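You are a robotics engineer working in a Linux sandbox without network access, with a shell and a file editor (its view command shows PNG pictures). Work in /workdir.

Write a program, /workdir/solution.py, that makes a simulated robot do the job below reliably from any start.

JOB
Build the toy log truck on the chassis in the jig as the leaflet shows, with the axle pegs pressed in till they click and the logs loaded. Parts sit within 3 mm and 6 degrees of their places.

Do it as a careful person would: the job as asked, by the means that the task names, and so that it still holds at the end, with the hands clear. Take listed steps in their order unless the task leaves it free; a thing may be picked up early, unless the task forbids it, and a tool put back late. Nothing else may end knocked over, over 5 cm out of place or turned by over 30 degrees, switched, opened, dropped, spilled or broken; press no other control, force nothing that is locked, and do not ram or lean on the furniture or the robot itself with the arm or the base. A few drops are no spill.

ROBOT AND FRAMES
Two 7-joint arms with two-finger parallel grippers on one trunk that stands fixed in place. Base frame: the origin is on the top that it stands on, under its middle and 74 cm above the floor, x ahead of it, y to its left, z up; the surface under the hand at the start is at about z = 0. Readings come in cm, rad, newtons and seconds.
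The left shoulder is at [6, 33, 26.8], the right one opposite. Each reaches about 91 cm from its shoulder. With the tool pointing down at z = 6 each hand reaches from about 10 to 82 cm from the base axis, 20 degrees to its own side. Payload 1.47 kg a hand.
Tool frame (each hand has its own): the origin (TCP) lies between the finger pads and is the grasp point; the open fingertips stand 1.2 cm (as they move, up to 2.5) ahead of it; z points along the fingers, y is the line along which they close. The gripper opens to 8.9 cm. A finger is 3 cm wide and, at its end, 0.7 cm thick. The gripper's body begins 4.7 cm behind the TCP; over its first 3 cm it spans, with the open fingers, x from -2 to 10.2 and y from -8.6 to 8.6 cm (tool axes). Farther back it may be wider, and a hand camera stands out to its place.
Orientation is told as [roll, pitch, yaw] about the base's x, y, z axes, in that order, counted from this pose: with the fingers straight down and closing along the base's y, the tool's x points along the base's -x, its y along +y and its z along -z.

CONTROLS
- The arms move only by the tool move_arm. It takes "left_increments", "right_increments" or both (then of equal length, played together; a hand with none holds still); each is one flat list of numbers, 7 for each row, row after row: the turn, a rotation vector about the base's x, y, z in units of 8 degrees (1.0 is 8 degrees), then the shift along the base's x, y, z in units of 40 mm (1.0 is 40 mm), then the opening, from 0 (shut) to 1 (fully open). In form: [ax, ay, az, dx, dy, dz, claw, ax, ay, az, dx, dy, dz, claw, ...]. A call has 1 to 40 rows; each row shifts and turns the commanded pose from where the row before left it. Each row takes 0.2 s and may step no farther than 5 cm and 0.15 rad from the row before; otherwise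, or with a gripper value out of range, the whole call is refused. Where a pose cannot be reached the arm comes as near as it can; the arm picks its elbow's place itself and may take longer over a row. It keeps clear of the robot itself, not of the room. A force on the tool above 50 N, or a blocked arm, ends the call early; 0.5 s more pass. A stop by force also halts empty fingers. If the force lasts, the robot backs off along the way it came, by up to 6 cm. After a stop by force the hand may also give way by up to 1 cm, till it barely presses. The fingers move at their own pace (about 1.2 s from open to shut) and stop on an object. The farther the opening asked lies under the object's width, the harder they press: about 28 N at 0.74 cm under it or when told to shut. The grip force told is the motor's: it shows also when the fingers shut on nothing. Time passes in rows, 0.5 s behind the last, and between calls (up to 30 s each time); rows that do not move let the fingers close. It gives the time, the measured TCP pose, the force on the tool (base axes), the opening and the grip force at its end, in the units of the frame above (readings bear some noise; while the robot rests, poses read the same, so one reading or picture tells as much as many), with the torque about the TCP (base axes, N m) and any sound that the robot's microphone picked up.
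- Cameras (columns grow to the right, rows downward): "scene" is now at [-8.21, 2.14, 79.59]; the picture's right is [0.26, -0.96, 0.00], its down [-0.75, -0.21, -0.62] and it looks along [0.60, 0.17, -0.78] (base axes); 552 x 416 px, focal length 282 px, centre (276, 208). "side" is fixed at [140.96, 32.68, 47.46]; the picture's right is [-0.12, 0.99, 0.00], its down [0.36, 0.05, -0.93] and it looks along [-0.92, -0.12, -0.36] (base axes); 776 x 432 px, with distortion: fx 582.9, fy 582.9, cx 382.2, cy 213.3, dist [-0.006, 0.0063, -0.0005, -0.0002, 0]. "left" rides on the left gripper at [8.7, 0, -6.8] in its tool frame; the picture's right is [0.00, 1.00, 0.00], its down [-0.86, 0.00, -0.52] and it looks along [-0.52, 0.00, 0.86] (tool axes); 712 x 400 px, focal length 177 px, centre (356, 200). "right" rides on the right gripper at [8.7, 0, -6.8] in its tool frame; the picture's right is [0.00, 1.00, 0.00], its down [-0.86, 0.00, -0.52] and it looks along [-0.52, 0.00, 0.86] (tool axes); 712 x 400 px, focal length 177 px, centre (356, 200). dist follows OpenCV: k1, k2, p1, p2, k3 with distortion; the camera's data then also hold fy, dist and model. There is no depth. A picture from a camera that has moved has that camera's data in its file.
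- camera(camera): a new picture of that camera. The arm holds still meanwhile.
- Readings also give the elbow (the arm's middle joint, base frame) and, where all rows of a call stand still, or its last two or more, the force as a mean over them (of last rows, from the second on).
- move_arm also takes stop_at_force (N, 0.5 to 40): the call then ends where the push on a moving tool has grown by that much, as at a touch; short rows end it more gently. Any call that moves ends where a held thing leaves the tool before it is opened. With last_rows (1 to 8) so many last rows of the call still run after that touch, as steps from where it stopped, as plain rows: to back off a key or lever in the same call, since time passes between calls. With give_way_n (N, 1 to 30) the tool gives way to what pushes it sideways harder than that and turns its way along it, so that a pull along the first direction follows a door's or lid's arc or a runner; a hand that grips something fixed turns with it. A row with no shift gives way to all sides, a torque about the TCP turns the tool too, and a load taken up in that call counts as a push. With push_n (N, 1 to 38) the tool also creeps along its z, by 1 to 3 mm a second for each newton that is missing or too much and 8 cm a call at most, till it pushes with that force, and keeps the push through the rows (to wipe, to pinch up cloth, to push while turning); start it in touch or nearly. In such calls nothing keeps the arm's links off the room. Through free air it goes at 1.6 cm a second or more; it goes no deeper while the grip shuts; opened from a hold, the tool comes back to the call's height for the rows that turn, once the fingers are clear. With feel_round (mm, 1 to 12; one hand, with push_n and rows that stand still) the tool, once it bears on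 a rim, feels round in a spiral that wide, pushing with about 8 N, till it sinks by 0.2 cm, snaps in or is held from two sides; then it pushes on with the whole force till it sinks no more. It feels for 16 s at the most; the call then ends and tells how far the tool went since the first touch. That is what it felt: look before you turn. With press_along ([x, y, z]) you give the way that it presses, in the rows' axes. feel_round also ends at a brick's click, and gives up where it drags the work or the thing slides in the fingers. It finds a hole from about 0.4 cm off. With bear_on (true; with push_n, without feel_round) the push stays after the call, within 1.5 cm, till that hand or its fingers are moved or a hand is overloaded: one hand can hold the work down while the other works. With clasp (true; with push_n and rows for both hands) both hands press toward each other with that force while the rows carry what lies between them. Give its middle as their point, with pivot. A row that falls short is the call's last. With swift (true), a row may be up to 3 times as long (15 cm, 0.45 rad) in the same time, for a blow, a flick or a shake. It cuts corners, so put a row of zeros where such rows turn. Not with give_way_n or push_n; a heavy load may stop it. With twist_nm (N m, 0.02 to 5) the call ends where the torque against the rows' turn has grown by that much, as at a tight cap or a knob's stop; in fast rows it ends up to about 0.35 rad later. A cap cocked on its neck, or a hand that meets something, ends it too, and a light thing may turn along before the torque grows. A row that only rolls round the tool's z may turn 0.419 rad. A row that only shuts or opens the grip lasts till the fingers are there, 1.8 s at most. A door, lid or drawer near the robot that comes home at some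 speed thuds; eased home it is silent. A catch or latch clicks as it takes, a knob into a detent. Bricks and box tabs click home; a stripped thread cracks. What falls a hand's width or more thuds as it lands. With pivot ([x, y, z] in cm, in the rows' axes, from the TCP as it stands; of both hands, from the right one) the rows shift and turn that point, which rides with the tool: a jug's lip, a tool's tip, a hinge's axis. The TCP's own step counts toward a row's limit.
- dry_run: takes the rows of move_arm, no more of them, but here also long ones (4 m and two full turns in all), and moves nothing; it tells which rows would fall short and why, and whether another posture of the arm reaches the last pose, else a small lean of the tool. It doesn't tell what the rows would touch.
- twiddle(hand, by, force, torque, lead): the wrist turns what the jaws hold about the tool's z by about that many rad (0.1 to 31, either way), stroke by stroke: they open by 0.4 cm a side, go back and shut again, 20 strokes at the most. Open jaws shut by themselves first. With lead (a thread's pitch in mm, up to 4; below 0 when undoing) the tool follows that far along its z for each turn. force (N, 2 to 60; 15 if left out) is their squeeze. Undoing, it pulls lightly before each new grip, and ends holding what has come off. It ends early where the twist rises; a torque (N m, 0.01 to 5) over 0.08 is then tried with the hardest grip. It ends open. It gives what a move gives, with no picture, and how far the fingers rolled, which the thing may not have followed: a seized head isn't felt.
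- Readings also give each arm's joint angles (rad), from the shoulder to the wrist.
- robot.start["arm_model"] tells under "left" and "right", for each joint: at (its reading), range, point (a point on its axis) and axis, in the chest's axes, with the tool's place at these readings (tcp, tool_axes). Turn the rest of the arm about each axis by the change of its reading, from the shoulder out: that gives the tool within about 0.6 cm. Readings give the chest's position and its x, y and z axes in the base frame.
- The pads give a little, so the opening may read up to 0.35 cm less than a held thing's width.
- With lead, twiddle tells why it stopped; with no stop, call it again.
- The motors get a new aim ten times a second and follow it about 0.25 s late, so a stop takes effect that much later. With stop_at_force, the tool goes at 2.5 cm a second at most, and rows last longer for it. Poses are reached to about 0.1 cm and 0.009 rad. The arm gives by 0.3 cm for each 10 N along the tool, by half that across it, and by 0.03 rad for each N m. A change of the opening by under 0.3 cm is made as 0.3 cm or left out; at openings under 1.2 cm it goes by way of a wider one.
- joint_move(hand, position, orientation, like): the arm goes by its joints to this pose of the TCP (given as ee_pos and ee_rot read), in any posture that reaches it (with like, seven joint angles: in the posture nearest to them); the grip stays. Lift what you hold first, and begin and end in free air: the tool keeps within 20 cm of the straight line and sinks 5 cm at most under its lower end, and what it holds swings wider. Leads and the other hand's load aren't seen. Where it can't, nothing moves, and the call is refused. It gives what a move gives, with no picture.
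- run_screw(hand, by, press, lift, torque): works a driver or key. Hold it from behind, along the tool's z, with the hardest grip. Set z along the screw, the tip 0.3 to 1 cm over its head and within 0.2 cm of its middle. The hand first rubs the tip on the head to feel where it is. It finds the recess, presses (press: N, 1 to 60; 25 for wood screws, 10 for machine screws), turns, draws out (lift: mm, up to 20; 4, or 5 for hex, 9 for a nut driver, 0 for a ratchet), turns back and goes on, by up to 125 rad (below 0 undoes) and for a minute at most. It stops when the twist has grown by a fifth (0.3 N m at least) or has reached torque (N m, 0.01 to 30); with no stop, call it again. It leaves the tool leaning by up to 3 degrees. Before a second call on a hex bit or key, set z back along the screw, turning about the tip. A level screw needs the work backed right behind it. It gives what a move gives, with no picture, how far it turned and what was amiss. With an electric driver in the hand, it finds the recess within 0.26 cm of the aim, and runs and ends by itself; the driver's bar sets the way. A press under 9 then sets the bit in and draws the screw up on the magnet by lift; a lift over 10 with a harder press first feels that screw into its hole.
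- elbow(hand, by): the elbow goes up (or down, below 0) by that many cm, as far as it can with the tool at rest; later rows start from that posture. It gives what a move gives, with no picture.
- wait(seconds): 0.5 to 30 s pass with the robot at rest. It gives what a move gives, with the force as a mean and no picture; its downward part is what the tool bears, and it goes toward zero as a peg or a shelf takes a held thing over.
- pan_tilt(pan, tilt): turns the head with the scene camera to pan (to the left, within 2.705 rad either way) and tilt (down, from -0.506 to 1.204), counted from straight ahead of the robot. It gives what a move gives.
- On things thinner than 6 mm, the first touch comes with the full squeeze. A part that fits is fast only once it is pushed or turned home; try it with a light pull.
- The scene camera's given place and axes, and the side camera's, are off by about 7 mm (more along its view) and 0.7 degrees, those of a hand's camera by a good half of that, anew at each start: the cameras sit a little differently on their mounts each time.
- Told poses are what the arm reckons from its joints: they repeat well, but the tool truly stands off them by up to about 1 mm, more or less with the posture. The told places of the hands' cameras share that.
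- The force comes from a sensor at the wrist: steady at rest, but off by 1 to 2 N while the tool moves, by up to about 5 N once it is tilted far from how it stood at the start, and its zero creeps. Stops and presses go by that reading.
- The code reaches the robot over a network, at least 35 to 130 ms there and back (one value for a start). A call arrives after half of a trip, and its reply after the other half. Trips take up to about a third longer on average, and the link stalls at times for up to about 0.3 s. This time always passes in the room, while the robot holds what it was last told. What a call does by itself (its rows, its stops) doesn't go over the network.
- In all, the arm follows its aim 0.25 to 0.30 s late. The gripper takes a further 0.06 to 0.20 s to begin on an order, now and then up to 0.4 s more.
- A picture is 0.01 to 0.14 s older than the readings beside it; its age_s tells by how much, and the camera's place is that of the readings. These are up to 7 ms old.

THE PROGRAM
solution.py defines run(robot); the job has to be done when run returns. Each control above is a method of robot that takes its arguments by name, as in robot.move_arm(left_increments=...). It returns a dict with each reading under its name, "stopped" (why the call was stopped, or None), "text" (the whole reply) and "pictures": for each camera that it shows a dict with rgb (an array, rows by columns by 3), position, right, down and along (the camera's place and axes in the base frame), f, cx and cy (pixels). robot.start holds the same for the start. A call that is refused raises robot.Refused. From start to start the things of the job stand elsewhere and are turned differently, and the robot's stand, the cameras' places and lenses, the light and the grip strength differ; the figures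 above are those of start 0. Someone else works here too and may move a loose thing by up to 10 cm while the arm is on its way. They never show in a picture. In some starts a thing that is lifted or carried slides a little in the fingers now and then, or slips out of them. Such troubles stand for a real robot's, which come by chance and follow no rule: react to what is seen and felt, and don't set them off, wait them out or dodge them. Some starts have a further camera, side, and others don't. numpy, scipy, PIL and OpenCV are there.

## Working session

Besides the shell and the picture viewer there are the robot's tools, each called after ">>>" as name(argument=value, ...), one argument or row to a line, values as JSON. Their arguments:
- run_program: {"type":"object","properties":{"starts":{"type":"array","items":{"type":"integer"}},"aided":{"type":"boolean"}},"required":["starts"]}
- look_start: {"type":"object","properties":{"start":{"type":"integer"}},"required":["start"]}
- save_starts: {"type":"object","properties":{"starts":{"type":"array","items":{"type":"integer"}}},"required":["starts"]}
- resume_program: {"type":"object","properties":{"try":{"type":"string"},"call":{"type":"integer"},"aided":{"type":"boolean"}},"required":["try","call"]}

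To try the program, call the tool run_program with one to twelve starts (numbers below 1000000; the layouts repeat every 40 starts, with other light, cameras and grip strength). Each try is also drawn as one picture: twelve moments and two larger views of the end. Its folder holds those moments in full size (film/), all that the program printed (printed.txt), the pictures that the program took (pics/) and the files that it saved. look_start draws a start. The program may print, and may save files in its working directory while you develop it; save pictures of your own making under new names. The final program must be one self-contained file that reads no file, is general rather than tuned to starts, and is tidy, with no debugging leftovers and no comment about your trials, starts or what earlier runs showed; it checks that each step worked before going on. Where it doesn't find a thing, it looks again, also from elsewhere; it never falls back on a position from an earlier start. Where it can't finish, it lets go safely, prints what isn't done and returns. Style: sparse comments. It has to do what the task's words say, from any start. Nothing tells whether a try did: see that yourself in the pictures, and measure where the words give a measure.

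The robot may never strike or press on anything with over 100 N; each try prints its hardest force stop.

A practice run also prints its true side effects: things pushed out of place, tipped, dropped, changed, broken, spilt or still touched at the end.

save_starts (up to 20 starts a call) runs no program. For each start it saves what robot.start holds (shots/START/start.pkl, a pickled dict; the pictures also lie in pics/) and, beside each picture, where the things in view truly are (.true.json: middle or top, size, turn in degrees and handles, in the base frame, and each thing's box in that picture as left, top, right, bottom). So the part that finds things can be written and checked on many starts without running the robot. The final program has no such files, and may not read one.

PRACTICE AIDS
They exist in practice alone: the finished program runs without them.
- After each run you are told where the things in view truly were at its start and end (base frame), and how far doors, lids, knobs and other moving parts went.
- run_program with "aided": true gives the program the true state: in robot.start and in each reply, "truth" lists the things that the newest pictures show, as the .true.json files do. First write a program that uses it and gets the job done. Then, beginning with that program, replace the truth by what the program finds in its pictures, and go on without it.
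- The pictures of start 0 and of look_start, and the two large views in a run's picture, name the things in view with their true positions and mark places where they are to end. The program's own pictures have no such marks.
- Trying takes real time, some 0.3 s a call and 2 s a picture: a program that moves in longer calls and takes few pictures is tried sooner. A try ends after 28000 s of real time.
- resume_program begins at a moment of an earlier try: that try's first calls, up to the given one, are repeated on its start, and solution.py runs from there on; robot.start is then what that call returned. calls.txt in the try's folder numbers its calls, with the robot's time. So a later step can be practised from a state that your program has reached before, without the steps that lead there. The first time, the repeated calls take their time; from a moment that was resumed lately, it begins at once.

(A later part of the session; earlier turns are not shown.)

```bash
cd /workdir && cat dev/a_geom.py dev/b_model.py
```

```text
import collections
import functools
import itertools

import cv2
import numpy as np
from scipy.ndimage import gaussian_filter
from scipy.optimize import least_squares
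from scipy.spatial.transform import Rotation

X, Y, Z = np.eye(3)
inv = np.linalg.inv
norm = np.linalg.norm


# ---------------------------------------------------------------- poses (4 x 4, cm)

def unit(v):
    v = np.asarray(v, float)
    return v / np.maximum(norm(v, axis=-1, keepdims=True), 1e-12)


def rot(vector):
    return Rotation.from_rotvec(vector).as_matrix()


def rotvec(matrix):
    return Rotation.from_matrix(matrix[:3, :3]).as_rotvec()


def pose(place=(0, 0, 0), turn=np.eye(3)):
    T = np.eye(4)
    T[:3, :3], T[:3, 3] = turn, place
    return T


def about(axis, degrees):
    return rot(np.radians(degrees) * np.asarray(axis, float))


def apply(T, points):
    return np.asarray(points, float) @ T[:3, :3].T + T[:3, 3]


def shifted(T, by):
    return pose(T[:3, 3] + by, T[:3, :3])


def nudged(T, step):
    return pose(T[:3, 3] + step[:3], rot(step[3:6]) @ T[:3, :3])


def offset(T, origin):
    return np.r_[T[:3, 3] - origin[:3, 3], rotvec(T[:3, :3] @ origin[:3, :3].T)]


def turn_onto(a, b):
    axis = np.cross(a, b)
    return rot(unit(axis) * np.arctan2(norm(axis), np.dot(a, b)))


def angle(a, b):
    return np.degrees(np.arccos(np.clip(np.dot(unit(a), unit(b)), -1, 1)))


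def hand_axes(heading, lean=0.0):
    """Tool axes with the camera toward `heading` and the fingers leaning that way by `lean`."""
    return about(Z, heading) @ about(Y, -lean) @ np.diag([1.0, -1.0, -1.0])


# ---------------------------------------------------------------- shapes of the kit

PAINT = {'table': (165, 168, 178), 'board': (78, 102, 130), 'jig': (112, 140, 168),
         'chassis': (205, 138, 100), 'hole': (28, 18, 14), 'wheel': (92, 66, 54),
         'peg': (222, 210, 188), 'stake': (182, 76, 56), 'log': (186, 160, 128),
         'cab': (208, 190, 160), 'finger': (30, 30, 32), 'hand': (190, 190, 195)}
PAINTS = list(PAINT)


def box(paint, xs, ys, zs):
    low, high = np.sort([xs, ys, zs], axis=1).T
    return [(False, pose((low + high) / 2), (high - low) / 2, PAINTS.index(paint))]


def turned(paint, outline, at=np.eye(4)):
    """A turned part along z; the outline is a list of (height, radius)."""
    return [(True, at @ pose(Z * (z0 + z1) / 2), np.array([r0, r1, (z1 - z0) / 2]), PAINTS.index(paint))
            for (z0, r0), (z1, r1) in zip(outline, outline[1:]) if z1 > z0]


def spot(paint, radius, place, facing):
    return turned(paint, [(-0.01, radius), (0.01, radius)], along(place, facing))


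def along(place, axis):
    axis = unit(axis)
    return pose(place, turn_onto(Z, axis) if axis[2] > -0.999 else about(X, 180))


def placed(shape, T):
    return [(round_, T @ own, size, paint) for round_, own, size, paint in shape]


def cradle(x, y):
    shape = []
    for s in SIDES:
        shape += box('jig', (x + s * 1.4, x + s * 2.15), (y - 0.7, y + 0.7), (BOARD, 1.82))
        shape += box('jig', (x - 1.2, x + 1.2), (y + s * 0.75, y + s * 1.2), (BOARD, 1.87))
    return shape


def chassis():
    shape = box('chassis', (-10.5, 10.5), (-3.8, 3.8), (3.0, DECK))
    shape += box('chassis', (-10.0, 0.0), (-0.14, 0.14), (DECK, DECK + 0.68))
    for x in (4.2, 8.2):
        shape += turned('peg', [(DECK, 0.33), (6.38, 0.33), (6.55, 0.18)], pose((x, 0, 0)))
    for x, s in itertools.product((-9, -1), SIDES):
        shape += spot('hole', 0.395, (x, 3 * s, DECK), Z)
    return shape


def landmarks():
    shape = chassis() + box('board', (-19.5, 14.47), (-34.97, 34.97), (0, BOARD))
    return shape + box('jig', (-7.0, 1.5), (-32.48, -23.98), (BOARD, 2.7))


def fittings():
    shape = []
    for s in SIDES:
        shape += box('jig', (-3.2, 3.2), (3.82 * s, 4.36 * s), (BOARD, 3.55))
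        shape += box('jig', (10.52 * s, 11.4 * s), (-2.0, 2.0), (BOARD, 3.55))
        for x in (6.5, 11.5):
            shape += box('jig', (x - 0.85, x + 0.85), (15.8 * s, 18.6 * s), (BOARD, 3.18))
        for x, y in ((AXLES[0], 4.6), (AXLES[1], 4.6), (-8, 18), (0, 18)):
            shape += cradle(x, y * s)
    return shape


def cab_shape():
    shape = box('cab', (-3.9, 3.9), (-2.5, 2.5), (0, 2.6)) + box('cab', (-3.9, 0.3), (-2.5, 2.5), (2.6, 5.8))
    for s in SIDES:
        shape += spot('hole', 1.09, (-1.8, 2.5 * s, 4.0), Y) + spot('stake', 0.52, (3.9, 1.4 * s, 1.5), X)
    return shape


# The jig's frame: origin on the bench under the chassis's middle, x toward the cab's end.
BOARD, DECK, AXLE = 1.4, 5.2, 3.9
SIDES, AXLES = (-1, 1), (-6.2, 6.6)
LANDMARKS, FITTINGS = landmarks(), fittings()
JIG = LANDMARKS + FITTINGS

# Round parts have their axis along z; a peg's and a stake's origin is at its shoulder.
SHAPES = {
    'wheel': turned('wheel', [(-0.7, 2.29), (-0.5, 2.49), (0.5, 2.49), (0.7, 2.29)])
    + spot('hole', 0.37, 0.7 * Z, Z) + spot('hole', 0.37, -0.7 * Z, Z),
    'peg': turned('peg', [(-3.4, 0.18), (-3.23, 0.335), (0, 0.335), (0, 0.73), (0.87, 0.73), (1.1, 0.5)]),
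    'stake': turned('stake', [(-1.1, 0.18), (-0.93, 0.335), (0, 0.335), (0, 0.59), (4.03, 0.59), (4.3, 0.4)]),
    'log': turned('log', [(-5.7, 0.97), (-5.57, 1.09), (5.57, 1.09), (5.7, 0.97)]),
    'cab': cab_shape()}
BULK = {'wheel': 0.8, 'peg': 0.4, 'stake': 0.45, 'log': 0.8, 'cab': 1.5}
HOLDERS = {
    'wheel': [along((x, 18 * s, AXLE), s * Y) for s in SIDES for x in (-8, 0)],
    'peg': [along((x, 19 * s, 3.21), s * Y) for s in SIDES for x in (6.5, 11.5)],
    'stake': [pose((x, y, 2.7)) for y in (-25.5, -31) for x in (0, -5.5)],
    'log': [along((x, y, 2.5), X) for x, y in ((-6.95, 25.4), (-6.95, 30.9), (7.52, 28.4))]}
STEPS = ([('wheel', along((x, 4.6 * s, AXLE), s * Y)) for s in SIDES for x in AXLES]
         + [('peg', along((x, 5.35 * s, AXLE), s * Y)) for s in SIDES[::-1] for x in AXLES]
         + [('cab', pose((6.2, 0, DECK)))]
         + [('stake', pose((x, 3 * s, DECK))) for s in SIDES[::-1] for x in (-1, -9)]
         + [('log', along((-5, y, z), X)) for y, z in ((-1.27, 6.3), (1.27, 6.3), (0, 8.1))])


def near(kind, a, b, distance, degrees):
    """Whether two poses of a part agree so closely, apart from turns that don't show."""
    tilt = np.degrees(norm(offset(a, b)[3:])) if kind == 'cab' else angle(a[:3, 2], b[:3, 2])
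    if kind in ('wheel', 'log'):
        tilt = min(tilt, 180 - tilt)
    return norm((a - b)[:3, 3]) < distance and tilt < degrees


def finger_reach(width):
    """How far the fingertips stand ahead of the TCP at this opening."""
    return np.sqrt(5.5 ** 2 - (width / 2 - 0.9) ** 2) - 3.0


def gripper(width):
    tip = finger_reach(width)
    shape = box('hand', (-2.0, 2.0), (-4.5, 4.5), (-7.7, -4.7))
    for s in SIDES:
        for wide, inner, outer, back, front in ((1.5, 0, 0.7, 4.2, 0), (1.5, 0.7, 1.3, 4.2, 2.0),
                                                (1.7, 0.3, 2.0, 5.5, 3.7), (1.7, 1.0, 3.4, 7.0, 5.2),
                                                (1.7, 2.0, 4.2, 10.5, 6.6)):
            shape += box('finger', (-wide, wide), s * (width / 2 + np.array([inner, outer])),
                         (tip - back, tip - front))
    return shape


WRIST = (box('hand', (-3.8, 3.8), (-5.2, 5.2), (-15, -7.7)) + box('hand', (-4.5, 4.5), (-4.5, 4.5), (-29, -15))
         + box('hand', (6.0, 10.2), (-2.3, 2.3), (-10, -5.2)))
```

```bash
cd /workdir && cat dev/c_vision.py dev/d_find.py dev/e_arm.py
```

```text
# ---------------------------------------------------------------- seeing

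def tone(rgb):
    """Log colour in which light and shade count for less than hue."""
    r, g, b = np.moveaxis(np.log(np.maximum(rgb, 0) + 10.0), -1, 0)
    return np.stack([(r + g + b) / 4, r - b, 1.5 * (g - (r + b) / 2)], -1)


class View:
    def __init__(self, picture, mount=np.eye(4)):
        axes = np.column_stack([picture['right'], picture['down'], picture['along']])
        self.told = pose(picture['position'], Rotation.from_matrix(axes).as_matrix())
        self.eye = self.told @ mount
        self.rgb = np.ascontiguousarray(picture['rgb'], np.float32)
        self.f = np.array([picture['f'], picture.get('fy', picture['f'])], float)
        self.centre = np.array([picture['cx'], picture['cy']], float) - 0.5
        self.size = np.array(self.rgb.shape[1::-1])

    def project(self, points):
        local = (points - self.eye[:3, 3]) @ self.eye[:3, :3]
        depth = local[..., 2]
        return local[..., :2] / np.maximum(depth, 0.1)[..., None] * self.f + self.centre, depth

    def rays(self, pixels):
        flat = (pixels - self.centre) / self.f
        return np.concatenate([flat, np.ones_like(flat[..., :1])], -1) @ self.eye[:3, :3].T

    def shows(self, pixels, depth, margin=2):
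        return (depth > 1) & (pixels > margin).all(-1) & (pixels < self.size - 1 - margin).all(-1)

    def sample(self, pixels, image=None):
        pixels = pixels.astype(np.float32)
        return cv2.remap(self.rgb if image is None else image, pixels[..., 0], pixels[..., 1],
                         cv2.INTER_LINEAR, borderMode=cv2.BORDER_REPLICATE)


def hit_box(o, d, size):
    d = np.where(np.abs(d) < 1e-9, 1e-9, d)
    near, far = -o / d - size / np.abs(d), -o / d + size / np.abs(d)
    t = near.max(1)
    return np.where((t < far.min(1)) & (t > 0), t, np.inf), -np.eye(3)[near.argmax(1)] * np.sign(d)


def hit_cone(o, d, size):
    r0, r1, half = size
    slope = (r1 - r0) / (2 * half)
    r = (r0 + r1) / 2 + slope * o[2]
    a = d[:, 0] ** 2 + d[:, 1] ** 2 - (slope * d[:, 2]) ** 2
    b = d[:, :2] @ o[:2] - r * slope * d[:, 2]
    root = b * b - a * (o[:2] @ o[:2] - r * r)
    t = (-b - np.sqrt(np.abs(root))) / np.where(np.abs(a) < 1e-12, 1e-12, a)
    p = o + t[:, None] * d
    t = np.where((root > 0) & (np.abs(p[:, 2]) <= half) & (t > 0), t, np.inf)
    normal = unit(np.column_stack([unit(p[:, :2]), np.full(len(p), -slope)]))
    if abs(o[2]) > half:
        end = np.sign(o[2])
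        cap = (end * half - o[2]) / np.where(np.abs(d[:, 2]) < 1e-9, 1e-9, d[:, 2])
        on = (cap > 0) & (norm(o[:2] + cap[:, None] * d[:, :2], axis=1) <= (r1 if end > 0 else r0))
        t[on], normal[on] = cap[on], end * Z
    return t, normal


def cast(solids, origin, rays):
    """Depth, paint and surface normal of the first thing that each ray meets."""
    depth = np.where(rays[:, 2] < -1e-3, -origin[2] / np.minimum(rays[:, 2], -1e-3), 1e4)
    paint, normal = np.zeros(len(rays), int), np.tile(Z, (len(rays), 1))
    ways = unit(rays)
    for round_, T, size, own in solids:
        to = T[:3, 3] - origin
        near = np.flatnonzero(to @ to - (ways @ to) ** 2 < size @ size)
        if len(near):
            t, n = (hit_cone if round_ else hit_box)(-to @ T[:3, :3], rays[near] @ T[:3, :3], size)
            first = t < depth[near]
            near = near[first]
            depth[near], paint[near], normal[near] = t[first], own, n[first] @ T[:3, :3].T
    return depth, paint, normal


def looks(paint, normal):
    return np.array(list(PAINT.values()), float)[paint] * (0.68 + 0.32 * normal[:, 2:])


def outlines(solids, view, spacing):
    """Points and tangents along the edges and silhouettes of some solids."""
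    points, tangents = [], []
    for round_, T, size, _ in solids:
        eye = (view.eye[:3, 3] - T[:3, 3]) @ T[:3, :3]
        step = spacing * max(norm(eye), 8.0) / view.f[0]
        lines, own, ways = [], [], []
        if round_:
            r0, r1, half = size
            for r, z in ((r0, -half), (r1, half))[int(half < 0.02):]:
                a = np.linspace(0, 2 * np.pi, max(10, int(2 * np.pi * r / step)), endpoint=False)
                own.append(np.column_stack([r * np.cos(a), r * np.sin(a), np.full(len(a), z)]))
                ways.append(np.column_stack([-np.sin(a), np.cos(a), 0 * a]))
            ratio = ((r0 + r1) / 2 + (r1 - r0) / (2 * half) * eye[2]) / max(norm(eye[:2]), 1e-6)
            if abs(ratio) < 1 and half > 0.02:
                for a in np.arctan2(eye[1], eye[0]) + np.arccos(ratio) * np.array(SIDES):
                    out = np.array([np.cos(a), np.sin(a), 0])
                    lines.append((r0 * out - half * Z, r1 * out + half * Z))
        else:
            for k, a, b in itertools.product(range(3), SIDES, SIDES):
                corner = np.roll([1.0, a, b], k) * size
                if (eye * np.sign(corner) > size)[np.arange(3) != k].any():
                    lines.append((corner - 2 * size[k] * np.eye(3)[k], corner))
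        for a, b in lines:
            n = max(1, int(norm(b - a) / step))
            own.append(a + np.outer((np.arange(n) + 0.5) / n, b - a))
            ways.append(np.tile(unit(b - a), (n, 1)))
        if own:
            points.append(apply(T, np.vstack(own)))
            tangents.append(np.vstack(ways) @ T[:3, :3].T)
    return np.vstack(points), np.vstack(tangents)


class Edges:
    """The edges of `solids` that a view should show, and where its picture has them."""

    def __init__(self, view, solids, others, reach, spacing=2.5, on_fingers=False):
        points, tangents = outlines(solids, view, spacing)
        pixels, depth = view.project(points)
        way = view.project(points + 0.01 * tangents)[0] - pixels
        keep = view.shows(pixels, depth) & (norm(way, axis=1) * depth > 0.002 * view.f[0])
        points, pixels, depth = points[keep], pixels[keep], depth[keep]
        across = unit(way[keep])[:, ::-1] * (1, -1)
        rays = view.rays(np.vstack([pixels + s * across for s in (-1.3, 1.3, -0.1, 0.1, -3.0, 3.0)]))
        far, paint, normal = (a.reshape(6, len(points), *a.shape[1:])
                              for a in cast(solids + others, view.eye[:3, 3], rays))
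        near, wide, close = (tone(looks(paint[k + 1], normal[k + 1])) - tone(looks(paint[k], normal[k]))
                             for k in (0, 4, 2))
        keep = (norm(near, axis=1) > 0.13) & (far[2:4].min(0) > depth - 0.15)
        keep &= ((unit(near) * unit(close)).sum(1) > 0.7) & (norm(close, axis=1) > 0.5 * norm(near, axis=1))
        if not on_fingers:
            keep &= (paint < PAINTS.index('finger')).all(0)
        self.view, self.points, self.pixels, self.across = view, points[keep], pixels[keep], across[keep]
        self.shift = self.weight = np.zeros(0)
        if keep.any():
            self.search(near[keep], reach)
            self.weight *= np.where((unit(near) * unit(wide)).sum(1)[keep] > 0.7, 1.0, 0.4)

    def search(self, contrast, reach):
        steps = np.arange(-2 * reach - 6, 2 * reach + 7) / 2
        line = self.pixels[:, None] + steps[:, None] * self.across[:, None]
        side = self.across[:, None, ::-1] * (0.8, -0.8)
        colour = sum(self.view.sample(line + s * side) for s in (-1, 0, 1)) / 3
        tones = tone(colour)
        rise = tones[:, 4:] - tones[:, :-4]
        match = (rise * unit(contrast)[:, None]).sum(-1)
        match *= np.clip(match / (norm(rise, axis=-1) + 1e-6), 0, 1)
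        match = (match / norm(contrast, axis=1)[:, None])[:, 4:-4]
        score = np.tanh(match) * np.exp(-0.5 * (steps[6:-6] / (0.9 * reach + 0.5)) ** 2)
        rows, best = np.arange(len(score))[:, None], score.argmax(1)[:, None]
        self.weight = np.clip((match[rows, best][:, 0] - 0.15) / 0.35, 0, 1)
        at = best + 6
        for _ in range(2):
            part = colour[rows, at + np.arange(-4, 5)]
            slope = (np.diff(part, axis=1) * unit(part[:, -2] - part[:, 1])[:, None]).sum(-1)
            slope = np.maximum(slope - 0.3 * slope.max(1, keepdims=True), 0) + 1e-6
            middle = at[:, 0] + slope @ (np.arange(8) - 3.5) / slope.sum(1)
            at = np.clip(np.round(middle).astype(int), 4, len(steps) - 5)[:, None]
        self.shift = steps[0] + middle / 2

    def terms(self, motion, centre):
        """Residuals (px) after moving the points by `motion`, and their slopes by shift and turn."""
        points = apply(motion, self.points)
        pixels, depth = self.view.project(points)
        residual = self.shift - ((pixels - self.pixels) * self.across).sum(1)
        pull = np.column_stack([self.across * self.view.f, -((pixels - self.view.centre) * self.across).sum(1)])
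        pull = pull / np.maximum(depth, 0.1)[:, None] @ self.view.eye[:3, :3].T
        return residual, np.hstack([pull, np.cross(points - centre, pull)])


def belief(shift, turn, axes=np.eye(3)):
    """Information matrix for spreads of shift (cm) and turn (degrees) along some axes."""
    spread = np.r_[np.ones(3) * shift, np.radians(np.ones(3) * turn)]
    both = np.kron(np.eye(2), axes[:3, :3])
    return both @ np.diag(spread ** -2.0) @ both.T


def fit(shape, T, scenes, prior, reaches=(4, 2, 1.5), spacing=2.5, held=False, guess=None):
    """Pose of a shape in (view, other solids) pairs, and the share of its edges found there."""
    expected, T = T, T if guess is None else guess
    support = 0.0
    for reach in reaches:
        start = T
        found = [Edges(view, placed(shape, T), others, reach, spacing, held) for view, others in scenes]
        weight = np.concatenate([e.weight for e in found])
        if len(weight) < 6:
            return T, 0.0
        for scale in np.geomspace(reach, max(0.4, reach / 4), 5):
            residual, slopes = map(np.concatenate, zip(*[e.terms(T @ inv(start), T[:3, 3]) for e in found]))
            w = weight / (1 + (residual / scale) ** 2) ** 2 * 1.5 / max(1.0, scale) ** 2
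            T = nudged(T, np.linalg.solve(slopes.T * w @ slopes + prior,
                                          slopes.T @ (w * residual) - prior @ offset(T, expected)))
        support = np.mean(np.minimum(1, 2.5 * weight) * np.exp(-(residual / 1.2) ** 4))
    return T, support


def rough_jig(views):
    """The jig's pose in the base frame to a centimetre or two, from the colours on the bench."""
    xs, ys = np.meshgrid(np.arange(-30.0, 140), np.arange(-100.0, 110), indexing='ij')
    total, count = np.zeros(xs.shape), np.zeros(xs.shape)
    for view in views:
        pixels, depth = view.project(np.dstack([xs, ys, np.full(xs.shape, 3.0)]))
        colour = view.sample(pixels, cv2.GaussianBlur(view.rgb, None, 0.8))
        seen = view.shows(pixels, depth) & (colour.max(-1) > 45)
        warmth = tone(colour)[..., 1]
        total += np.clip(warmth - np.median(warmth[seen]), -0.6, 0.6) * seen
        count += seen
    bench = (total / np.maximum(count, 1)).astype(np.float32)
    plan = np.zeros((91, 91, 2), np.float32)
    for (x0, x1), (y0, y1), warmth in (((-23, 17), (-38, 38), 0), ((-19, 14), (-35, 35), -0.35),
                                       ((-10, 10), (-4, 4), 0.7), ((-12, -2), (25, 31), 0.1),
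                                       ((2, 13), (27, 29), 0.2)):
        plan[45 + x0:46 + x1, 45 + y0:46 + y1] = warmth, 1
    best = (-1.0, None)
    for yaw in range(0, 360, 3):
        warmth, mask = cv2.split(cv2.warpAffine(plan, cv2.getRotationMatrix2D((45, 45), yaw, 1), (91, 91)))
        warmth = warmth - mask * warmth.sum() / mask.sum()
        mean, square, match = (cv2.matchTemplate(a, b, cv2.TM_CCORR)
                               for a, b in ((bench, mask), (bench ** 2, mask), (bench, warmth)))
        match /= np.sqrt(np.maximum(square - mean ** 2 / mask.sum(), 0.005 * mask.sum())) * norm(warmth)
        i, j = np.unravel_index(match.argmax(), match.shape)
        if match[i, j] > best[0]:
            best = match[i, j], pose((xs[i + 45, 0], ys[0, j + 45], 0), about(Z, yaw))
    return best



class Evidence:
    """For each pixel of a view, how much more it looks like a kind of part than like what should be there."""

    def __init__(self, view, solids, kind):
        size, eye = view.size // 2, view.eye[:3, 3]
        rays = view.rays(2 * np.dstack(np.meshgrid(*map(np.arange, size))).reshape(-1, 2) + 0.5)
        depth, paint, normal = cast(solids, eye, rays)
        expected = tone(looks(paint, normal))
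        tint = tone(cv2.resize(view.rgb, tuple(size), interpolation=cv2.INTER_AREA)).reshape(-1, 3) - expected
        by_board = (np.abs(eye + depth[:, None] * rays - (-2.5, 0, 0)) < (20, 40, 10)).all(1)
        tints = {name: np.median(tint[own], axis=0) for name in ('table', 'board', 'chassis')
                 for own in [by_board & (paint == PAINTS.index(name))] if own.sum() > 200}
        usual = np.median(list(tints.values()) or [np.zeros(3)], axis=0)
        expected += np.array([tints.get(name, usual) for name in PAINTS])[paint]
        depth[paint >= PAINTS.index('finger')] = 0
        expected, depth = (cv2.resize(a.reshape(*size[::-1], -1).astype(np.float32), tuple(view.size),
                                      interpolation=cv2.INTER_NEAREST) for a in (expected, depth))
        tones = tone(view.rgb)

        def unlike(colours):
            light, warmth, green = np.moveaxis(tones - np.array(colours, np.float32), -1, 0)
            return ((light / np.where(light < 0, 0.55, 0.3)) ** 2 + (warmth / 0.13) ** 2 + (green / 0.12) ** 2).min(0)
        behind = unlike([np.roll(expected, by, axis=(0, 1)) for by in ((0, 0), (0, 2), (0, -2), (2, 0), (-2, 0))])
        own = unlike([[[tone(0.85 * np.array(PAINT[kind])) + usual + (0, warmer, 0)]] for warmer in (-0.08, 0.08, 0.24)])
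        self.view, self.depth = view, depth
        self.image = (np.tanh((np.minimum(behind, 9) - own) / 3) * (depth > 0)).astype(np.float32)

    def votes(self, points, image=None):
        """From -1 to 1 for each point, and whether the view can show it."""
        pixels, depth = self.view.project(points)
        shown = self.view.shows(pixels, depth) & (self.view.sample(pixels, self.depth) > depth - 0.4)
        return self.view.sample(pixels, self.image if image is None else image) * shown, shown


def likely_places(evidence, kind, xs, ys, count):
    """Places where the views agree on a blot of the part's colour and size, the best first."""
    step = BULK[kind] / 2 + 0.15
    grid = np.stack(np.meshgrid(np.arange(*xs, step), np.arange(*ys, step), np.arange(BULK[kind], 9, step),
                                indexing='ij'), -1).reshape(len(np.arange(*xs, step)), -1, 3)
    total, views = 0, 0
    for e in evidence:
        blur = BULK[kind] * e.view.f[0] / e.view.eye[2, 3]
        marks = np.maximum(e.image, 0)
        blots = gaussian_filter(marks, 0.6 * blur) - gaussian_filter(marks, 4 * blur)
        votes, shown = e.votes(grid, blots)
        total, views = total + np.sqrt(np.maximum(votes, 0)), views + shown
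    field, grid = (total / (views + 1) - 0.012 * grid[..., 2]).ravel(), grid.reshape(-1, 3)
    places = []
    while len(places) < count and field.max() > 0.22:
        places.append(grid[field.argmax()])
        field[norm(grid - places[-1], axis=1) < 2 + 3 * BULK[kind]] = 0
    return places


@functools.lru_cache(None)
def skin(kind):
    """Points spread evenly over a part, with their normals, and its middle."""
    corners = part_points(kind)
    middle, dice = (corners.min(0) + corners.max(0)) / 2, np.random.default_rng(0)
    shape, radius = placed(SHAPES[kind], pose(1000 * Z - middle)), norm(corners - middle, axis=1).max()
    found = []
    for way in unit(dice.normal(size=(150, 3))):
        rays = unit(dice.uniform(-radius, radius, (60, 3)) - 200 * way)
        depth, paint, normal = cast(shape, 1000 * Z + 200 * way, rays)
        found.append(np.hstack([200 * way + depth[:, None] * rays, normal])[paint == PAINTS.index(kind)])
    found = dice.permutation(np.vstack(found))[:300]
    return found[:, :3], found[:, 3:], middle


def attitudes(kind):
    if kind == 'cab':
        faces = [np.eye(3)] + [about(axis, a) for axis, a in ((X, 90), (X, -90), (Y, 90), (Y, -90), (X, 180))]
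    else:
        faces = [about(Y, tilt) for tilt in (0, 30, 60, 90, 90, 120, 180)]
    return np.array([about(Z, yaw) @ face for face in faces for yaw in range(0, 360, 15)])


def cover(evidence, kind, poses):
    """The mean evidence within a part's outlines, for each of some poses."""
    points, normals, middle = skin(kind)
    turns = poses[:, :3, :3].transpose(0, 2, 1)
    at, facing = poses[:, None, :3, 3] + (points + middle) @ turns, normals @ turns
    return 2 * np.mean([e.votes(at)[0] * np.abs((facing * unit(at - e.view.eye[:3, 3])).sum(-1))
                        for e in evidence], axis=(0, 2))


def likely_poses(evidence, kind, place, room, count):
    """Resting poses near a place in which a part would explain the most, the best first."""
    points, _, middle = skin(kind)

    def score(poses):
        at = poses[:, None, :3, 3] + points[:100] @ poses[:, :3, :3].transpose(0, 2, 1)
        lowest = room.gaps(at.reshape(-1, 3), 1.5).reshape(len(at), -1).min(1)
        return cover(evidence, kind, poses @ pose(-middle)) - 0.15 * np.maximum(np.abs(lowest) - 0.15, 0)

    poses, dice = np.array([pose(place, turn) for turn in attitudes(kind)]), np.random.default_rng(0)
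    scores = score(poses)
    for round_, spread in enumerate(np.geomspace(1.2, 0.1, 170)):
        if round_ in (30, 70):
            poses, scores = (a[np.argsort(-scores)[:len(a) // 3]] for a in (poses, scores))
        moved = poses.copy()
        moved[:, :3, 3] += dice.normal(0, 0.8 * spread, (len(poses), 3))
        moved[:, :3, :3] = rot(dice.normal(0, 0.2 * spread * (round_ > 15), (len(poses), 3))) @ poses[:, :3, :3]
        new = score(moved)
        poses[new > scores], scores = moved[new > scores], np.maximum(new, scores)
    found = []
    for T in poses[np.argsort(-scores)[:(scores > 0).sum()]] @ pose(-middle):
        if not any(near(kind, T, other, 0.8, 12) for other in found):
            found.append(T)
    return found[:count]


# ---------------------------------------------------------------- the arm

DOWN = np.diag([-1.0, 1.0, -1.0])
FULL_WIDTH = 8.88


class Setback(Exception):
    """A step went wrong in a way that a new attempt may mend."""


class Arm:
    """One arm. Its poses are given in `frame`, which is the jig's once that is known."""

    def __init__(self, robot, hand):
        start, model = robot.start, robot.start['arm_model'][hand]
        joints = np.array(model['point'])
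        wrist = np.array(model['tool_axes']) @ (model['tcp'] - joints[5])
        self.robot, self.hand, self.frame = robot, hand, np.eye(4)
        self.shoulder = start['chest position'] + joints[1] @ np.array(start['chest axes'])
        self.span = norm(joints[3] - joints[1]) + norm(joints[5] - joints[3])
        self.crank, self.length, self.longest = norm(wrist[:2]), wrist[2], 0.985
        self.read(start)
        self.aim, self.opening = self.told, FULL_WIDTH
        self.camera = inv(self.told) @ View(start['pictures'][hand]).told

    def read(self, reply):
        def own(name):
            return reply[f'{self.hand}_{name}']
        self.told = pose(own('ee_pos'), Rotation.from_euler('xyz', own('ee_rot')).as_matrix() @ DOWN)
        self.force = np.array(own('force')) @ self.frame[:3, :3]
        self.width, self.squeeze = own('width'), own('grasp_force')
        self.stopped, self.heard = reply['stopped'], str(reply.get('heard') or '')
        if self.stopped:
            self.aim = self.told

    @property
    def pose(self):
        return inv(self.frame) @ self.told

    @property
    def target(self):
        return inv(self.frame) @ self.aim

    def posture(self, place, axis):
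        """How far the arm is stretched for a TCP place and tool axis, and the tool's x at no wrist twist."""
        to = place - self.length * axis - apply(inv(self.frame), self.shoulder)
        ahead = (to * axis).sum(-1)
        aside = np.sqrt(np.maximum((to * to).sum(-1) - ahead ** 2, 0)) - self.crank
        level = to * (1, 1, 0)
        return np.hypot(ahead, aside) / self.span, unit(level - axis * (level * axis).sum(-1, keepdims=True))

    def strain(self, T):
        stretch, straight = self.posture(T[..., :3, 3], T[..., :3, 2])
        return stretch, np.arctan2(-(straight * T[..., :3, 1]).sum(-1), (straight * T[..., :3, 0]).sum(-1))

    def between(self, a, b):
        """Poses from a to b along which the wrist keeps off its end stops."""
        first, last = self.strain(a)[1], self.strain(b)[1]
        turn = abs(last - first) + np.radians(angle(a[:3, 2], b[:3, 2]))
        count = int(max(norm(b[:3, 3] - a[:3, 3]) / 3.8, turn / 0.13)) + 1
        path = []
        for s in np.arange(1, count + 1) / count:
            place, axis = a[:3, 3] + s * (b - a)[:3, 3], unit(a[:3, 2] + s * (b - a)[:3, 2])
            x = rot(axis * (first + s * (last - first))) @ self.posture(place, axis)[1]
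            path.append(pose(place, np.column_stack([x, np.cross(axis, x), axis])))
        return path

    def rows(self, path, pace):
        rows, here = [], self.aim
        for T in path:
            step = offset(self.frame @ T, here)
            count = int(max(norm(step[:3]) / pace, norm(step[3:]) / min(0.145, pace / 8))) + 1
            rows += [[*step[3:] / count / np.radians(8), *step[:3] / count / 4, self.opening / FULL_WIDTH]] * count
            here = self.frame @ T
        return np.array(rows), here

    def play(self, rows, **options):
        for first in range(0, len(rows), 40):
            increments = {f'{self.hand}_increments': np.ravel(rows[first:first + 40]).tolist()}
            self.read(self.robot.move_arm(**increments, **options))
            if self.stopped:
                return False
        return True

    def move(self, path, pace=4.0, touch=None):
        """Follows the poses; tells whether it got to the end without a stop."""
        rows, self.aim = self.rows(path, pace)
        return self.play(rows, **({'stop_at_force': touch} if touch else {}))

    def grip(self, opening):
        self.opening = float(np.clip(opening, 0, FULL_WIDTH))
        self.play(np.array([[0, 0, 0, 0, 0, 0, self.opening / FULL_WIDTH]]))

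    def settle(self, T, within, turns=2):
        """Moves the aim till the measured place is that of T, within so much along each axis."""
        for _ in range(turns):
            error = offset(T, self.pose)[:3]
            if (np.abs(error) < within).all():
                break
            self.move([shifted(self.target, np.clip(0.8 * error, -0.3, 0.3))])

    def swing(self, T):
        """Goes by the joints to a pose, with the elbow up."""
        stretch, twist = self.strain(T)
        self.aim = self.frame @ T
        x, y, _ = self.aim[:3, 3] - self.shoulder
        turn = Rotation.from_matrix(self.aim[:3, :3] @ DOWN).as_euler('xyz')
        self.read(self.robot.joint_move(hand=self.hand, position=self.aim[:3, 3].tolist(), orientation=turn.tolist(),
                                        like=[-float(np.arctan2(y, x)), 0.0, 0.0, 1.5, 0.0, 1.5, -float(twist)]))
```

```bash
cd /workdir && cat dev/f_plan.py dev/g_cell.py
```

```text
# ---------------------------------------------------------------- planning

# Where a part may be pinched: point, closing direction, width, and how little that is liked.
PINCHES = {'wheel': [((0, 0, 0), Y, 4.98, 0)],
           'peg': [((0, 0, 0.45), Y, 1.46, 0)],
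           'stake': [((0, 0, 3.1), Y, 1.18, 0), ((0, 0, 2.0), Y, 1.18, 1)],
           'log': [((0, 0, s), Y, 2.18, abs(s)) for s in (0, -1.5, 1.5)],
           'cab': [((-1.3, 0, 3.2), Y, 5.0, 0), ((-1.8, 0, 4.4), Y, 5.0, 0.5), ((1.5, 0, 1.5), Y, 5.0, 1.5),
                   ((-1.8, 0, 4.3), X, 4.2, 0.7), ((0, 0, 1.4), X, 7.8, 3),
                   ((-3.0, 0, 4.6), Y, 5.0, 3), ((-0.6, 0, 4.6), Y, 5.0, 2), ((2.9, 0, 1.7), Y, 5.0, 4),
                   ((-1.8, 1.5, 4.7), X, 4.2, 2.5), ((-1.8, -1.5, 4.7), X, 4.2, 2.5)]}
ROOM_TO_TAKE, ROOM_TO_TURN, ROOM_TO_LEAVE = 1.6, 3.8, 0.8


def surface(solids, spacing):
    points = []
    for round_, T, size, _ in solids:
        def spread(half):
            return np.linspace(-half, half, int(2 * half / spacing) + 2)
        if round_:
            turns = np.linspace(0, 2 * np.pi, int(7 * size[:2].max() / spacing) + 6, endpoint=False)
            own = [(r * np.cos(a), r * np.sin(a), z) for z in spread(size[2]) for a in turns
                   for r in [np.interp(z, (-size[2], size[2]), size[:2])]]
        else:
            own = np.array(list(itertools.product(*map(spread, size))))
            own = own[(np.abs(own) > size - 1e-6).any(1)]
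        points.append(apply(T, own))
    return np.vstack(points)


@functools.lru_cache(None)
def hand_points(width):
    """Groups of points on the hand, fingertips first, each with the room that it needs."""
    shape = gripper(width)
    tips = [s for s in shape if s[2][0] < 1.6]
    return [(surface(tips, 0.45), 0.08), (surface([s for s in shape if s[2][0] > 1.6], 1.1), 0.4),
            (surface(WRIST, 1.8), 1.0)]


@functools.lru_cache(None)
def part_points(kind):
    return surface(SHAPES[kind], 0.8)


class Room:
    """Solids to keep clear of."""

    def __init__(self, solids):
        self.round = np.array([s[0] for s in solids])
        self.turn, self.centre = np.array([s[1][:3, :3] for s in solids]), np.array([s[1][:3, 3] for s in solids])
        self.size = np.array([[*[size[:2].max()] * 2, size[2]] if round_ else size for round_, _, size, _ in solids])
        self.span = (np.abs(self.turn) @ self.size[..., None])[..., 0]

    def gaps(self, points, limit=2.5, bench=True):
        near = ((self.centre + self.span + limit > points.min(0))
                & (self.centre - self.span - limit < points.max(0))).all(1)
        gaps = np.minimum(points[:, 2], limit) if bench else np.full(len(points), float(limit))
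        for round_, turn, centre, size in zip(self.round[near], self.turn[near], self.centre[near], self.size[near]):
            x, y, z = np.abs(turn.T @ (points - centre).T)
            out = (np.hypot(x, y) - size[0], z - size[2]) if round_ else (x - size[0], y - size[1], z - size[2])
            gaps = np.minimum(gaps, np.sqrt(sum(np.maximum(o, 0) ** 2 for o in out)) + np.minimum(np.max(out, 0), 0))
        return gaps

    def spare(self, groups, path, enough=0.3):
        """The least room left over when groups of points go through some poses."""
        least = enough
        for points, need in groups:
            for T in path:
                least = min(least, self.gaps(apply(T, points), need + enough).min() - need)
                if least < 0:
                    return least
        return least


@functools.lru_cache(None)
def grips(kind):
    """Tool poses in the part's frame, with their widths and costs."""
    found = []
    pitches = range(0, 360 if kind == 'cab' else 181, 15)
    for (point, closing, width, cost), pitch, side, across, depth in itertools.product(
            PINCHES[kind], pitches, SIDES, (0, -0.6, 0.6, -0.95, 0.95, -1.2, 1.2), (0.45, 0.75, 1.15)):
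        y, z = side * closing, about(closing, pitch) @ -Z
        x = np.cross(y, z)
        G = pose(point - across * x - (finger_reach(width) - depth) * z, np.column_stack([x, y, z]))
        found.append((G, width, cost + across ** 2 + 2 * (1.15 - depth) ** 2))
    return tuple(map(np.array, zip(*found)))


def alike(kind, T):
    """Poses in which a part looks as it does at T."""
    if kind == 'cab':
        return [T]
    axis = T[:3, 2]
    x = unit(Z - axis * axis[2]) if abs(axis[2]) < 0.9 else unit(X - axis * axis[0])
    T = pose(T[:3, 3], np.column_stack([x, np.cross(axis, x), axis]))
    flips = (0, 180) if kind in ('wheel', 'log') else (0,)
    return [T @ pose(turn=about(X, flip) @ about(Z, roll)) for flip in flips for roll in range(0, 360, 15)]


def way_out(tool):
    """Upward, between the planes of the finger pads."""
    return unit(Z - tool[:3, 1] * tool[2, 1])


def awkwardness(arm, tools):
    stretch, twist = arm.strain(tools)
    lean = np.degrees(np.arccos(np.clip(-tools[..., 2, 2], -1, 1)))
    roll = np.degrees(np.arcsin(np.abs(tools[..., 2, 1]).clip(0, 1)))
    cost = (lean / 30) ** 2 + (roll / 25) ** 2 + (twist / 2.0) ** 2 + (np.maximum(stretch - 0.9, 0) / 0.04) ** 2
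    return np.where((lean < 68) & (roll < 40) & (np.abs(twist) < 2.6) & (stretch < arm.longest), cost, np.inf)


class Station:
    """The tool poses that the grips lead to at the poses where a part is taken or left."""

    def __init__(self, arm, kind, options, held, widths, solids, room, lying=None):
        poses = [(S, cost) for T, cost in options for S in alike(kind, T)]
        self.kind, self.widths, self.room, self.lying = kind, widths, room, lying
        self.poses = np.array([S for S, _ in poses])
        self.tools = self.poses[None] @ held[:, None]
        self.cost = awkwardness(arm, self.tools) + [cost for _, cost in poses]
        self.checked = np.zeros(self.cost.shape, bool)
        self.others = Room(solids)
        g, k = np.nonzero(np.isfinite(self.cost))
        for x, side in itertools.product((-1.5, 1.5), SIDES):
            corner = np.column_stack([np.full(len(g), x), side * (widths[g] / 2 + 0.7), finger_reach(widths[g]), 1 + 0 * g])
            if len(g):
                clear = self.others.gaps((self.tools[g, k] @ corner[..., None])[:, :3, 0], 0.1) > 0.08
                self.cost[g[~clear], k[~clear]] = np.inf
                g, k = g[clear], k[clear]

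    def check(self, g, k):
        tool, width = self.tools[g, k], self.widths[g]
        wide = hand_points(min(width + self.room, FULL_WIDTH))
        path = [shifted(tool, s * way_out(tool)) for s in (0, 0.8, 2, 4)]
        spare = self.others.spare(hand_points(width)[:1], path[:1])
        if spare >= 0:
            spare = min(spare, self.others.spare(wide, path))
        own = placed(SHAPES[self.kind], self.poses[k] if self.lying is None else self.lying)
        if spare >= 0 and Room(own).spare(wide, path[:3], 0.0) < 0:
            spare = -1
        self.checked[g, k] = True
        self.cost[g, k] += np.inf if spare < 0 else 5 * (0.3 - spare)


def cheapest(stations, costs, patience=2500):
    """The least cost of a grip that is clear at all stations, that grip, and the pose chosen at each."""
    total = costs + sum(s.cost.min(1) for s in stations)
    for _ in range(patience):
        g = total.argmin()
        if not np.isfinite(total[g]):
            break
        chosen = [s.cost[g].argmin() for s in stations]
        open_ = [(s, k) for s, k in zip(stations, chosen) if not s.checked[g, k]]
        if not open_:
            return total[g], g, chosen
        open_[-1][0].check(g, open_[-1][1])
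        total[g] = costs[g] + sum(s.cost[g].min() for s in stations)
    return None


# ---------------------------------------------------------------- the bench as the robot knows it

# The leaflet stands behind the board.
BEHIND = box('table', (-45, -22), (-24, 24), (0, 24))
# Places (TCP, heading, lean) from which the hand camera takes in the board.
OVERVIEW = [((2, 4, 27), -90, 25), ((3, 0, 17), -15, 25), ((2, -4, 15), -80, -12),
            ((4, 2, 16), -165, 0), ((0, -12, 18), -90, 35)]
ELSEWHERE = [(12, -28), (-10, -32), (16, 0), (10, 30), (-12, 34), (0, -50), (0, 50)]


class Part:
    def __init__(self, kind, T):
        self.kind, self.pose = kind, T
        self.step, self.lost_at, self.locked = None, None, False

    @property
    def middle(self):
        return apply(self.pose, skin(self.kind)[2])

    @property
    def astray(self):
        """Whether it lies neither in a holder nor on the truck."""
        return self.pose is not None and self.step is None and not any(
            near(self.kind, self.pose, T, 0.4, 5) for T in HOLDERS.get(self.kind, []))

    def lose(self):
        if self.pose is not None:
            self.lost_at, self.pose, self.step = self.middle, None, None


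class Cell:
    """The arm, its camera, and where the jig and the parts are."""

    def __init__(self, robot):
        self.robot = robot
        self.arm = Arm(robot, 'left')
        self.parts = [Part(kind, T) for kind, places in HOLDERS.items() for T in places] + [Part('cab', None)]
        self.jig, self.mount = np.eye(4), np.eye(4)
        self.surveyed = False
        self.load, self.held, self.width = None, None, 0.0

    def part_solids(self, without=None):
        return [s for p in self.parts if p.pose is not None and p is not without and p is not self.load
                for s in placed(SHAPES[p.kind], p.pose)]

    def obstacles(self, without=None):
        return JIG + BEHIND + self.part_solids(without)

    def scenery(self, view, without=None):
        """All that a view should show besides the jig and one part."""
        solids = self.part_solids(without) + placed(gripper(view.width), view.tool)
        if self.load and self.load is not without:
            solids += placed(SHAPES[self.load.kind], view.tool @ self.held)
        return solids

    def snap(self):
        view = View(self.robot.camera(camera=self.arm.hand)['pictures'][self.arm.hand])
        view.width = self.arm.width
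        return self.locate_view(view, self.jig)

    def locate_view(self, view, jig):
        view.eye = inv(jig) @ view.told @ self.mount
        view.tool = inv(jig) @ view.told @ inv(self.arm.camera)
        return view

    def fit_jig(self, view, prior, reaches):
        return fit(LANDMARKS, np.eye(4), [(view, FITTINGS + self.scenery(view))], prior, reaches, spacing=3.5)

    def look(self):
        """Takes a picture and trims the arm's frame by what it shows of the jig, which may have slid."""
        view = self.snap()
        error, view.support = self.fit_jig(view, belief(0.04, 0.07), (2, 1.5))
        if view.support < 0.6 or norm(error[:2, 3]) > 0.12:
            for reaches in ((4, 2, 1.5), (24, 14, 8, 4, 2, 1.5)):
                slid, support = self.fit_jig(view, belief((2, 2, 0.04), (0.07, 0.07, 3)), reaches)
                if support > max(view.support + 0.04, 0.55):
                    self.jig = self.jig @ nudged(np.eye(4), offset(slid, np.eye(4)) * (1, 1, 0, 0, 0, 1))
                    error, view.support = shifted(np.eye(4), slid[2, 3] * Z), support
                    self.note('slid', None, slid, np.eye(4), support, view)
                    break
        self.arm.frame = self.jig @ error
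        return self.locate_view(view, self.arm.frame)

    def see(self, part, T, views, prior, reaches=(4, 2, 1.5), guess=None):
        scenes = [(view, JIG + self.scenery(view, part)) for view in views]
        return fit(SHAPES[part.kind], T, scenes, prior, reaches, 1.5, part is self.load, guess)

    def calibrate(self, views):
        """Finds the jig's pose and the camera's seat on the hand from several views."""
        for reaches in ((8, 4, 2), (2, 1.5)):
            sights = []
            for view in views:
                error, view.support = self.fit_jig(self.locate_view(view, self.jig), belief(1, 2), reaches)
                if view.support > 0.3:
                    sights.append((view.told, inv(view.eye) @ error))
            if len(sights) < 3:
                return False

            def misfit(x):
                jig, mount = nudged(self.jig, x[:6]), nudged(np.eye(4), x[6:])
                errors = [offset(told @ mount @ seen, jig) / np.repeat([0.03, 0.002], 3) for told, seen in sights]
                return np.concatenate(errors + [x[6:] / np.repeat([0.6, 0.012], 3)])
            best = least_squares(misfit, np.zeros(12), loss='soft_l1', f_scale=2.0, x_scale='jac')
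            self.jig, self.mount = nudged(self.jig, best.x[:6]), nudged(np.eye(4), best.x[6:])
        self.arm.frame = self.jig
        for view in views:
            self.locate_view(view, self.jig)
        return np.median(np.abs(best.fun)) < 2

    def park_other_arm(self):
        other = Arm(self.robot, 'right')
        up = shifted(other.pose, Z * max(36 - other.pose[2, 3], 0))
        other.move([up, pose([*other.shoulder[:2] + (26, -14), 40], up[:3, :3])])

    def survey(self, pictures):
        """Finds the jig, roughly in the given pictures and then from close by."""
        arm = self.arm
        match, rough = rough_jig([View(picture) for picture in pictures])
        self.note('rough', None, rough, np.eye(4), match, None)
        if match < 0.35:
            raise Setback('the board is not in sight')
        self.jig = arm.frame = rough
        place, heading, lean = OVERVIEW[0]
        arm.swing(pose(place + 6 * Z, hand_axes(heading, lean)))
        views, seats = [], []
        for place, heading, lean in OVERVIEW:
            self.travel(pose(place, hand_axes(heading, lean)))
            views.append(self.snap())
            seats.append(offset(inv(arm.told) @ views[-1].told, arm.camera))
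            if len(views) == 1:
                error, support = self.fit_jig(self.locate_view(views[0], self.jig), belief(2, 3), (14, 8, 4, 2))
                if support < 0.3:
                    raise Setback('the jig does not look as it should')
                self.jig = arm.frame = self.jig @ error
        arm.camera = nudged(arm.camera, np.median(seats, 0))
        if not self.calibrate(views):
            raise Setback('the views of the jig disagree')
        self.surveyed = True
        return views

    def overview(self):
        views = []
        for place, heading, lean in OVERVIEW:
            self.travel(pose(place, hand_axes(heading, lean)))
            views.append(self.look())
        if np.median([view.support for view in views]) < 0.45:
            self.surveyed = False
            raise Setback('the jig is not where it was')
        return views

    def look_at(self, place, sides=(0, 120, -120)):
        """Views of a place from different sides, as far as the arm can get there."""
        arm, views, room = self.arm, [], Room(self.obstacles())
        x, y, _ = place - apply(inv(arm.frame), arm.shoulder)
        heading = np.degrees(np.arctan2(y, x))
        for side in sides:
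            for radius, height, lean in itertools.product((10, 5), (22, 27, 35), (20, 40, 55)):
                turn = hand_axes(heading, lean)
                eye = place * (1, 1, 0) + about(Z, heading + side) @ (radius, 0, height)
                T = pose(eye - turn @ arm.camera[:3, 3], turn)
                if 0.4 < arm.strain(T)[0] < 0.95 and room.spare(hand_points(FULL_WIDTH), [shifted(T, -2 * Z)], 0.0) >= 0:
                    self.travel(T)
                    views.append(self.look())
                    break
        return views

    def evidence(self, part, views):
        return [Evidence(view, JIG + self.scenery(view, part), part.kind) for view in views]

    def recognise(self, part, place, views, evidence):
        """The best supported pose of a part near a place."""
        room = Room(JIG + self.part_solids(part))
        guesses = likely_poses(evidence, part.kind, place, room, 8 if part.kind == 'cab' else 4)
        seats = HOLDERS.get(part.kind, []) + [goal for kind, goal in STEPS if kind == part.kind]
        guesses += [T for T in seats if norm(T[:2, 3] - place[:2]) < 4 and not any(
            p.kind == part.kind and p.pose is not None and near(p.kind, p.pose, T, 1, 20) for p in self.parts)]
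        found = [self.see(part, T, views, belief(0.6, 8), (5, 3, 1.5)) for T in guesses]
        found = [(T, support * np.clip(cover(evidence, part.kind, T[None])[0] / 0.12, 0, 1)) for T, support in found]
        return max(found + [(None, 0.0)], key=lambda f: f[1])

    def search(self, part, views, xs, ys):
        """Takes a closer look at whatever resembles the part in some views."""
        evidence = self.evidence(part, views)
        places = likely_places(evidence, part.kind, xs, ys, 3) if views else []
        leads = sorted(((*self.recognise(part, place, views, evidence), place) for place in places), key=lambda f: -f[1])
        for T, support, place in leads:
            place = apply(T, skin(part.kind)[2]) if support > 0.5 else place
            close = self.look_at(place)
            if len(close) > 1:
                T, support = self.recognise(part, place, close, self.evidence(part, close))
                self.note('found', part, T, np.eye(4), support, close[0])
                if support > 0.62:
                    part.pose = T
                    return True
        return False

    def find(self, part, views):
        if part.lost_at is not None:
            x, y, _ = part.lost_at
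            if self.search(part, self.look_at(part.lost_at), (max(x - 9, -22), x + 9), (y - 9, y + 9)):
                return True
        if self.search(part, views, (-22, 26), (-42, 42)):
            return True
        for x, y in ELSEWHERE:
            if self.search(part, self.look_at(np.array([x, y, 2.0])), (x - 20, x + 20), (y - 20, y + 20)):
                return True
        return False

    def is_there(self, part, views):
        """Whether the views bear out the part's pose, as far as they can show it."""
        solids = placed(SHAPES[part.kind], part.pose)
        if sum(len(Edges(view, solids, JIG + self.scenery(view, part), 1).weight) for view in views) < 15:
            return True
        seen, support = self.see(part, part.pose, views, belief(0.15, 3), (3, 1.5))
        self.note('stock', part, seen, part.pose, support, views[0])
        return support > 0.45 and near(part.kind, seen, part.pose, 0.3, 6)

    def holding(self):
        return self.arm.squeeze > 5 and abs(self.arm.width - self.width) < 0.45

    def go(self, path, pace=4.0, touch=None):
        """Follows the poses; only with `touch` may the move end early, which it then tells."""
        through = self.arm.move(path, pace, touch)
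        if self.load and not self.holding():
            part, self.load = self.load, None
            part.pose = self.arm.pose @ self.held
            part.lose()
            raise Setback(f'the {part.kind} slipped out of the fingers')
        if not through and not touch and 'left the tool' not in self.arm.stopped:
            raise Setback('the hand met something')
        return through

    def travel(self, target, rise=None):
        """Goes up, across and down to a pose, high enough to stay clear of everything."""
        arm = self.arm
        start = arm.target if rise is None else shifted(arm.target, rise)
        room = Room(self.obstacles() + box('table', (-99, 99), (-99, 99), (0, 7)))
        groups = [(points, need + 1.0) for points, need in hand_points(round(max(arm.width, arm.opening), 1))]
        if self.load:
            groups.insert(0, (apply(self.held, part_points(self.load.kind)), 0.8))
        for height in max(start[2, 3], target[2, 3]) + np.arange(0, 25, 1.5):
            a, b = (shifted(T, Z * (height - T[2, 3])) for T in (start, target))
            across = arm.between(a, b)
            halves = [nudged(p, offset(q, p) / 2) for p, q in zip([a] + across, across)]
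            if room.spare(groups, across[:-1] + halves, 0.0) >= 0:
                break
        path = [start, a] + across + [shifted(target, Z * min(height - target[2, 3], 0.5)), target]
        path = [T for before, T in zip([arm.target] + path, path) if norm(offset(T, before)) > 1e-3]
        if path and not self.go(path):
            self.travel(target)

    def note(self, *args):
        pass
```

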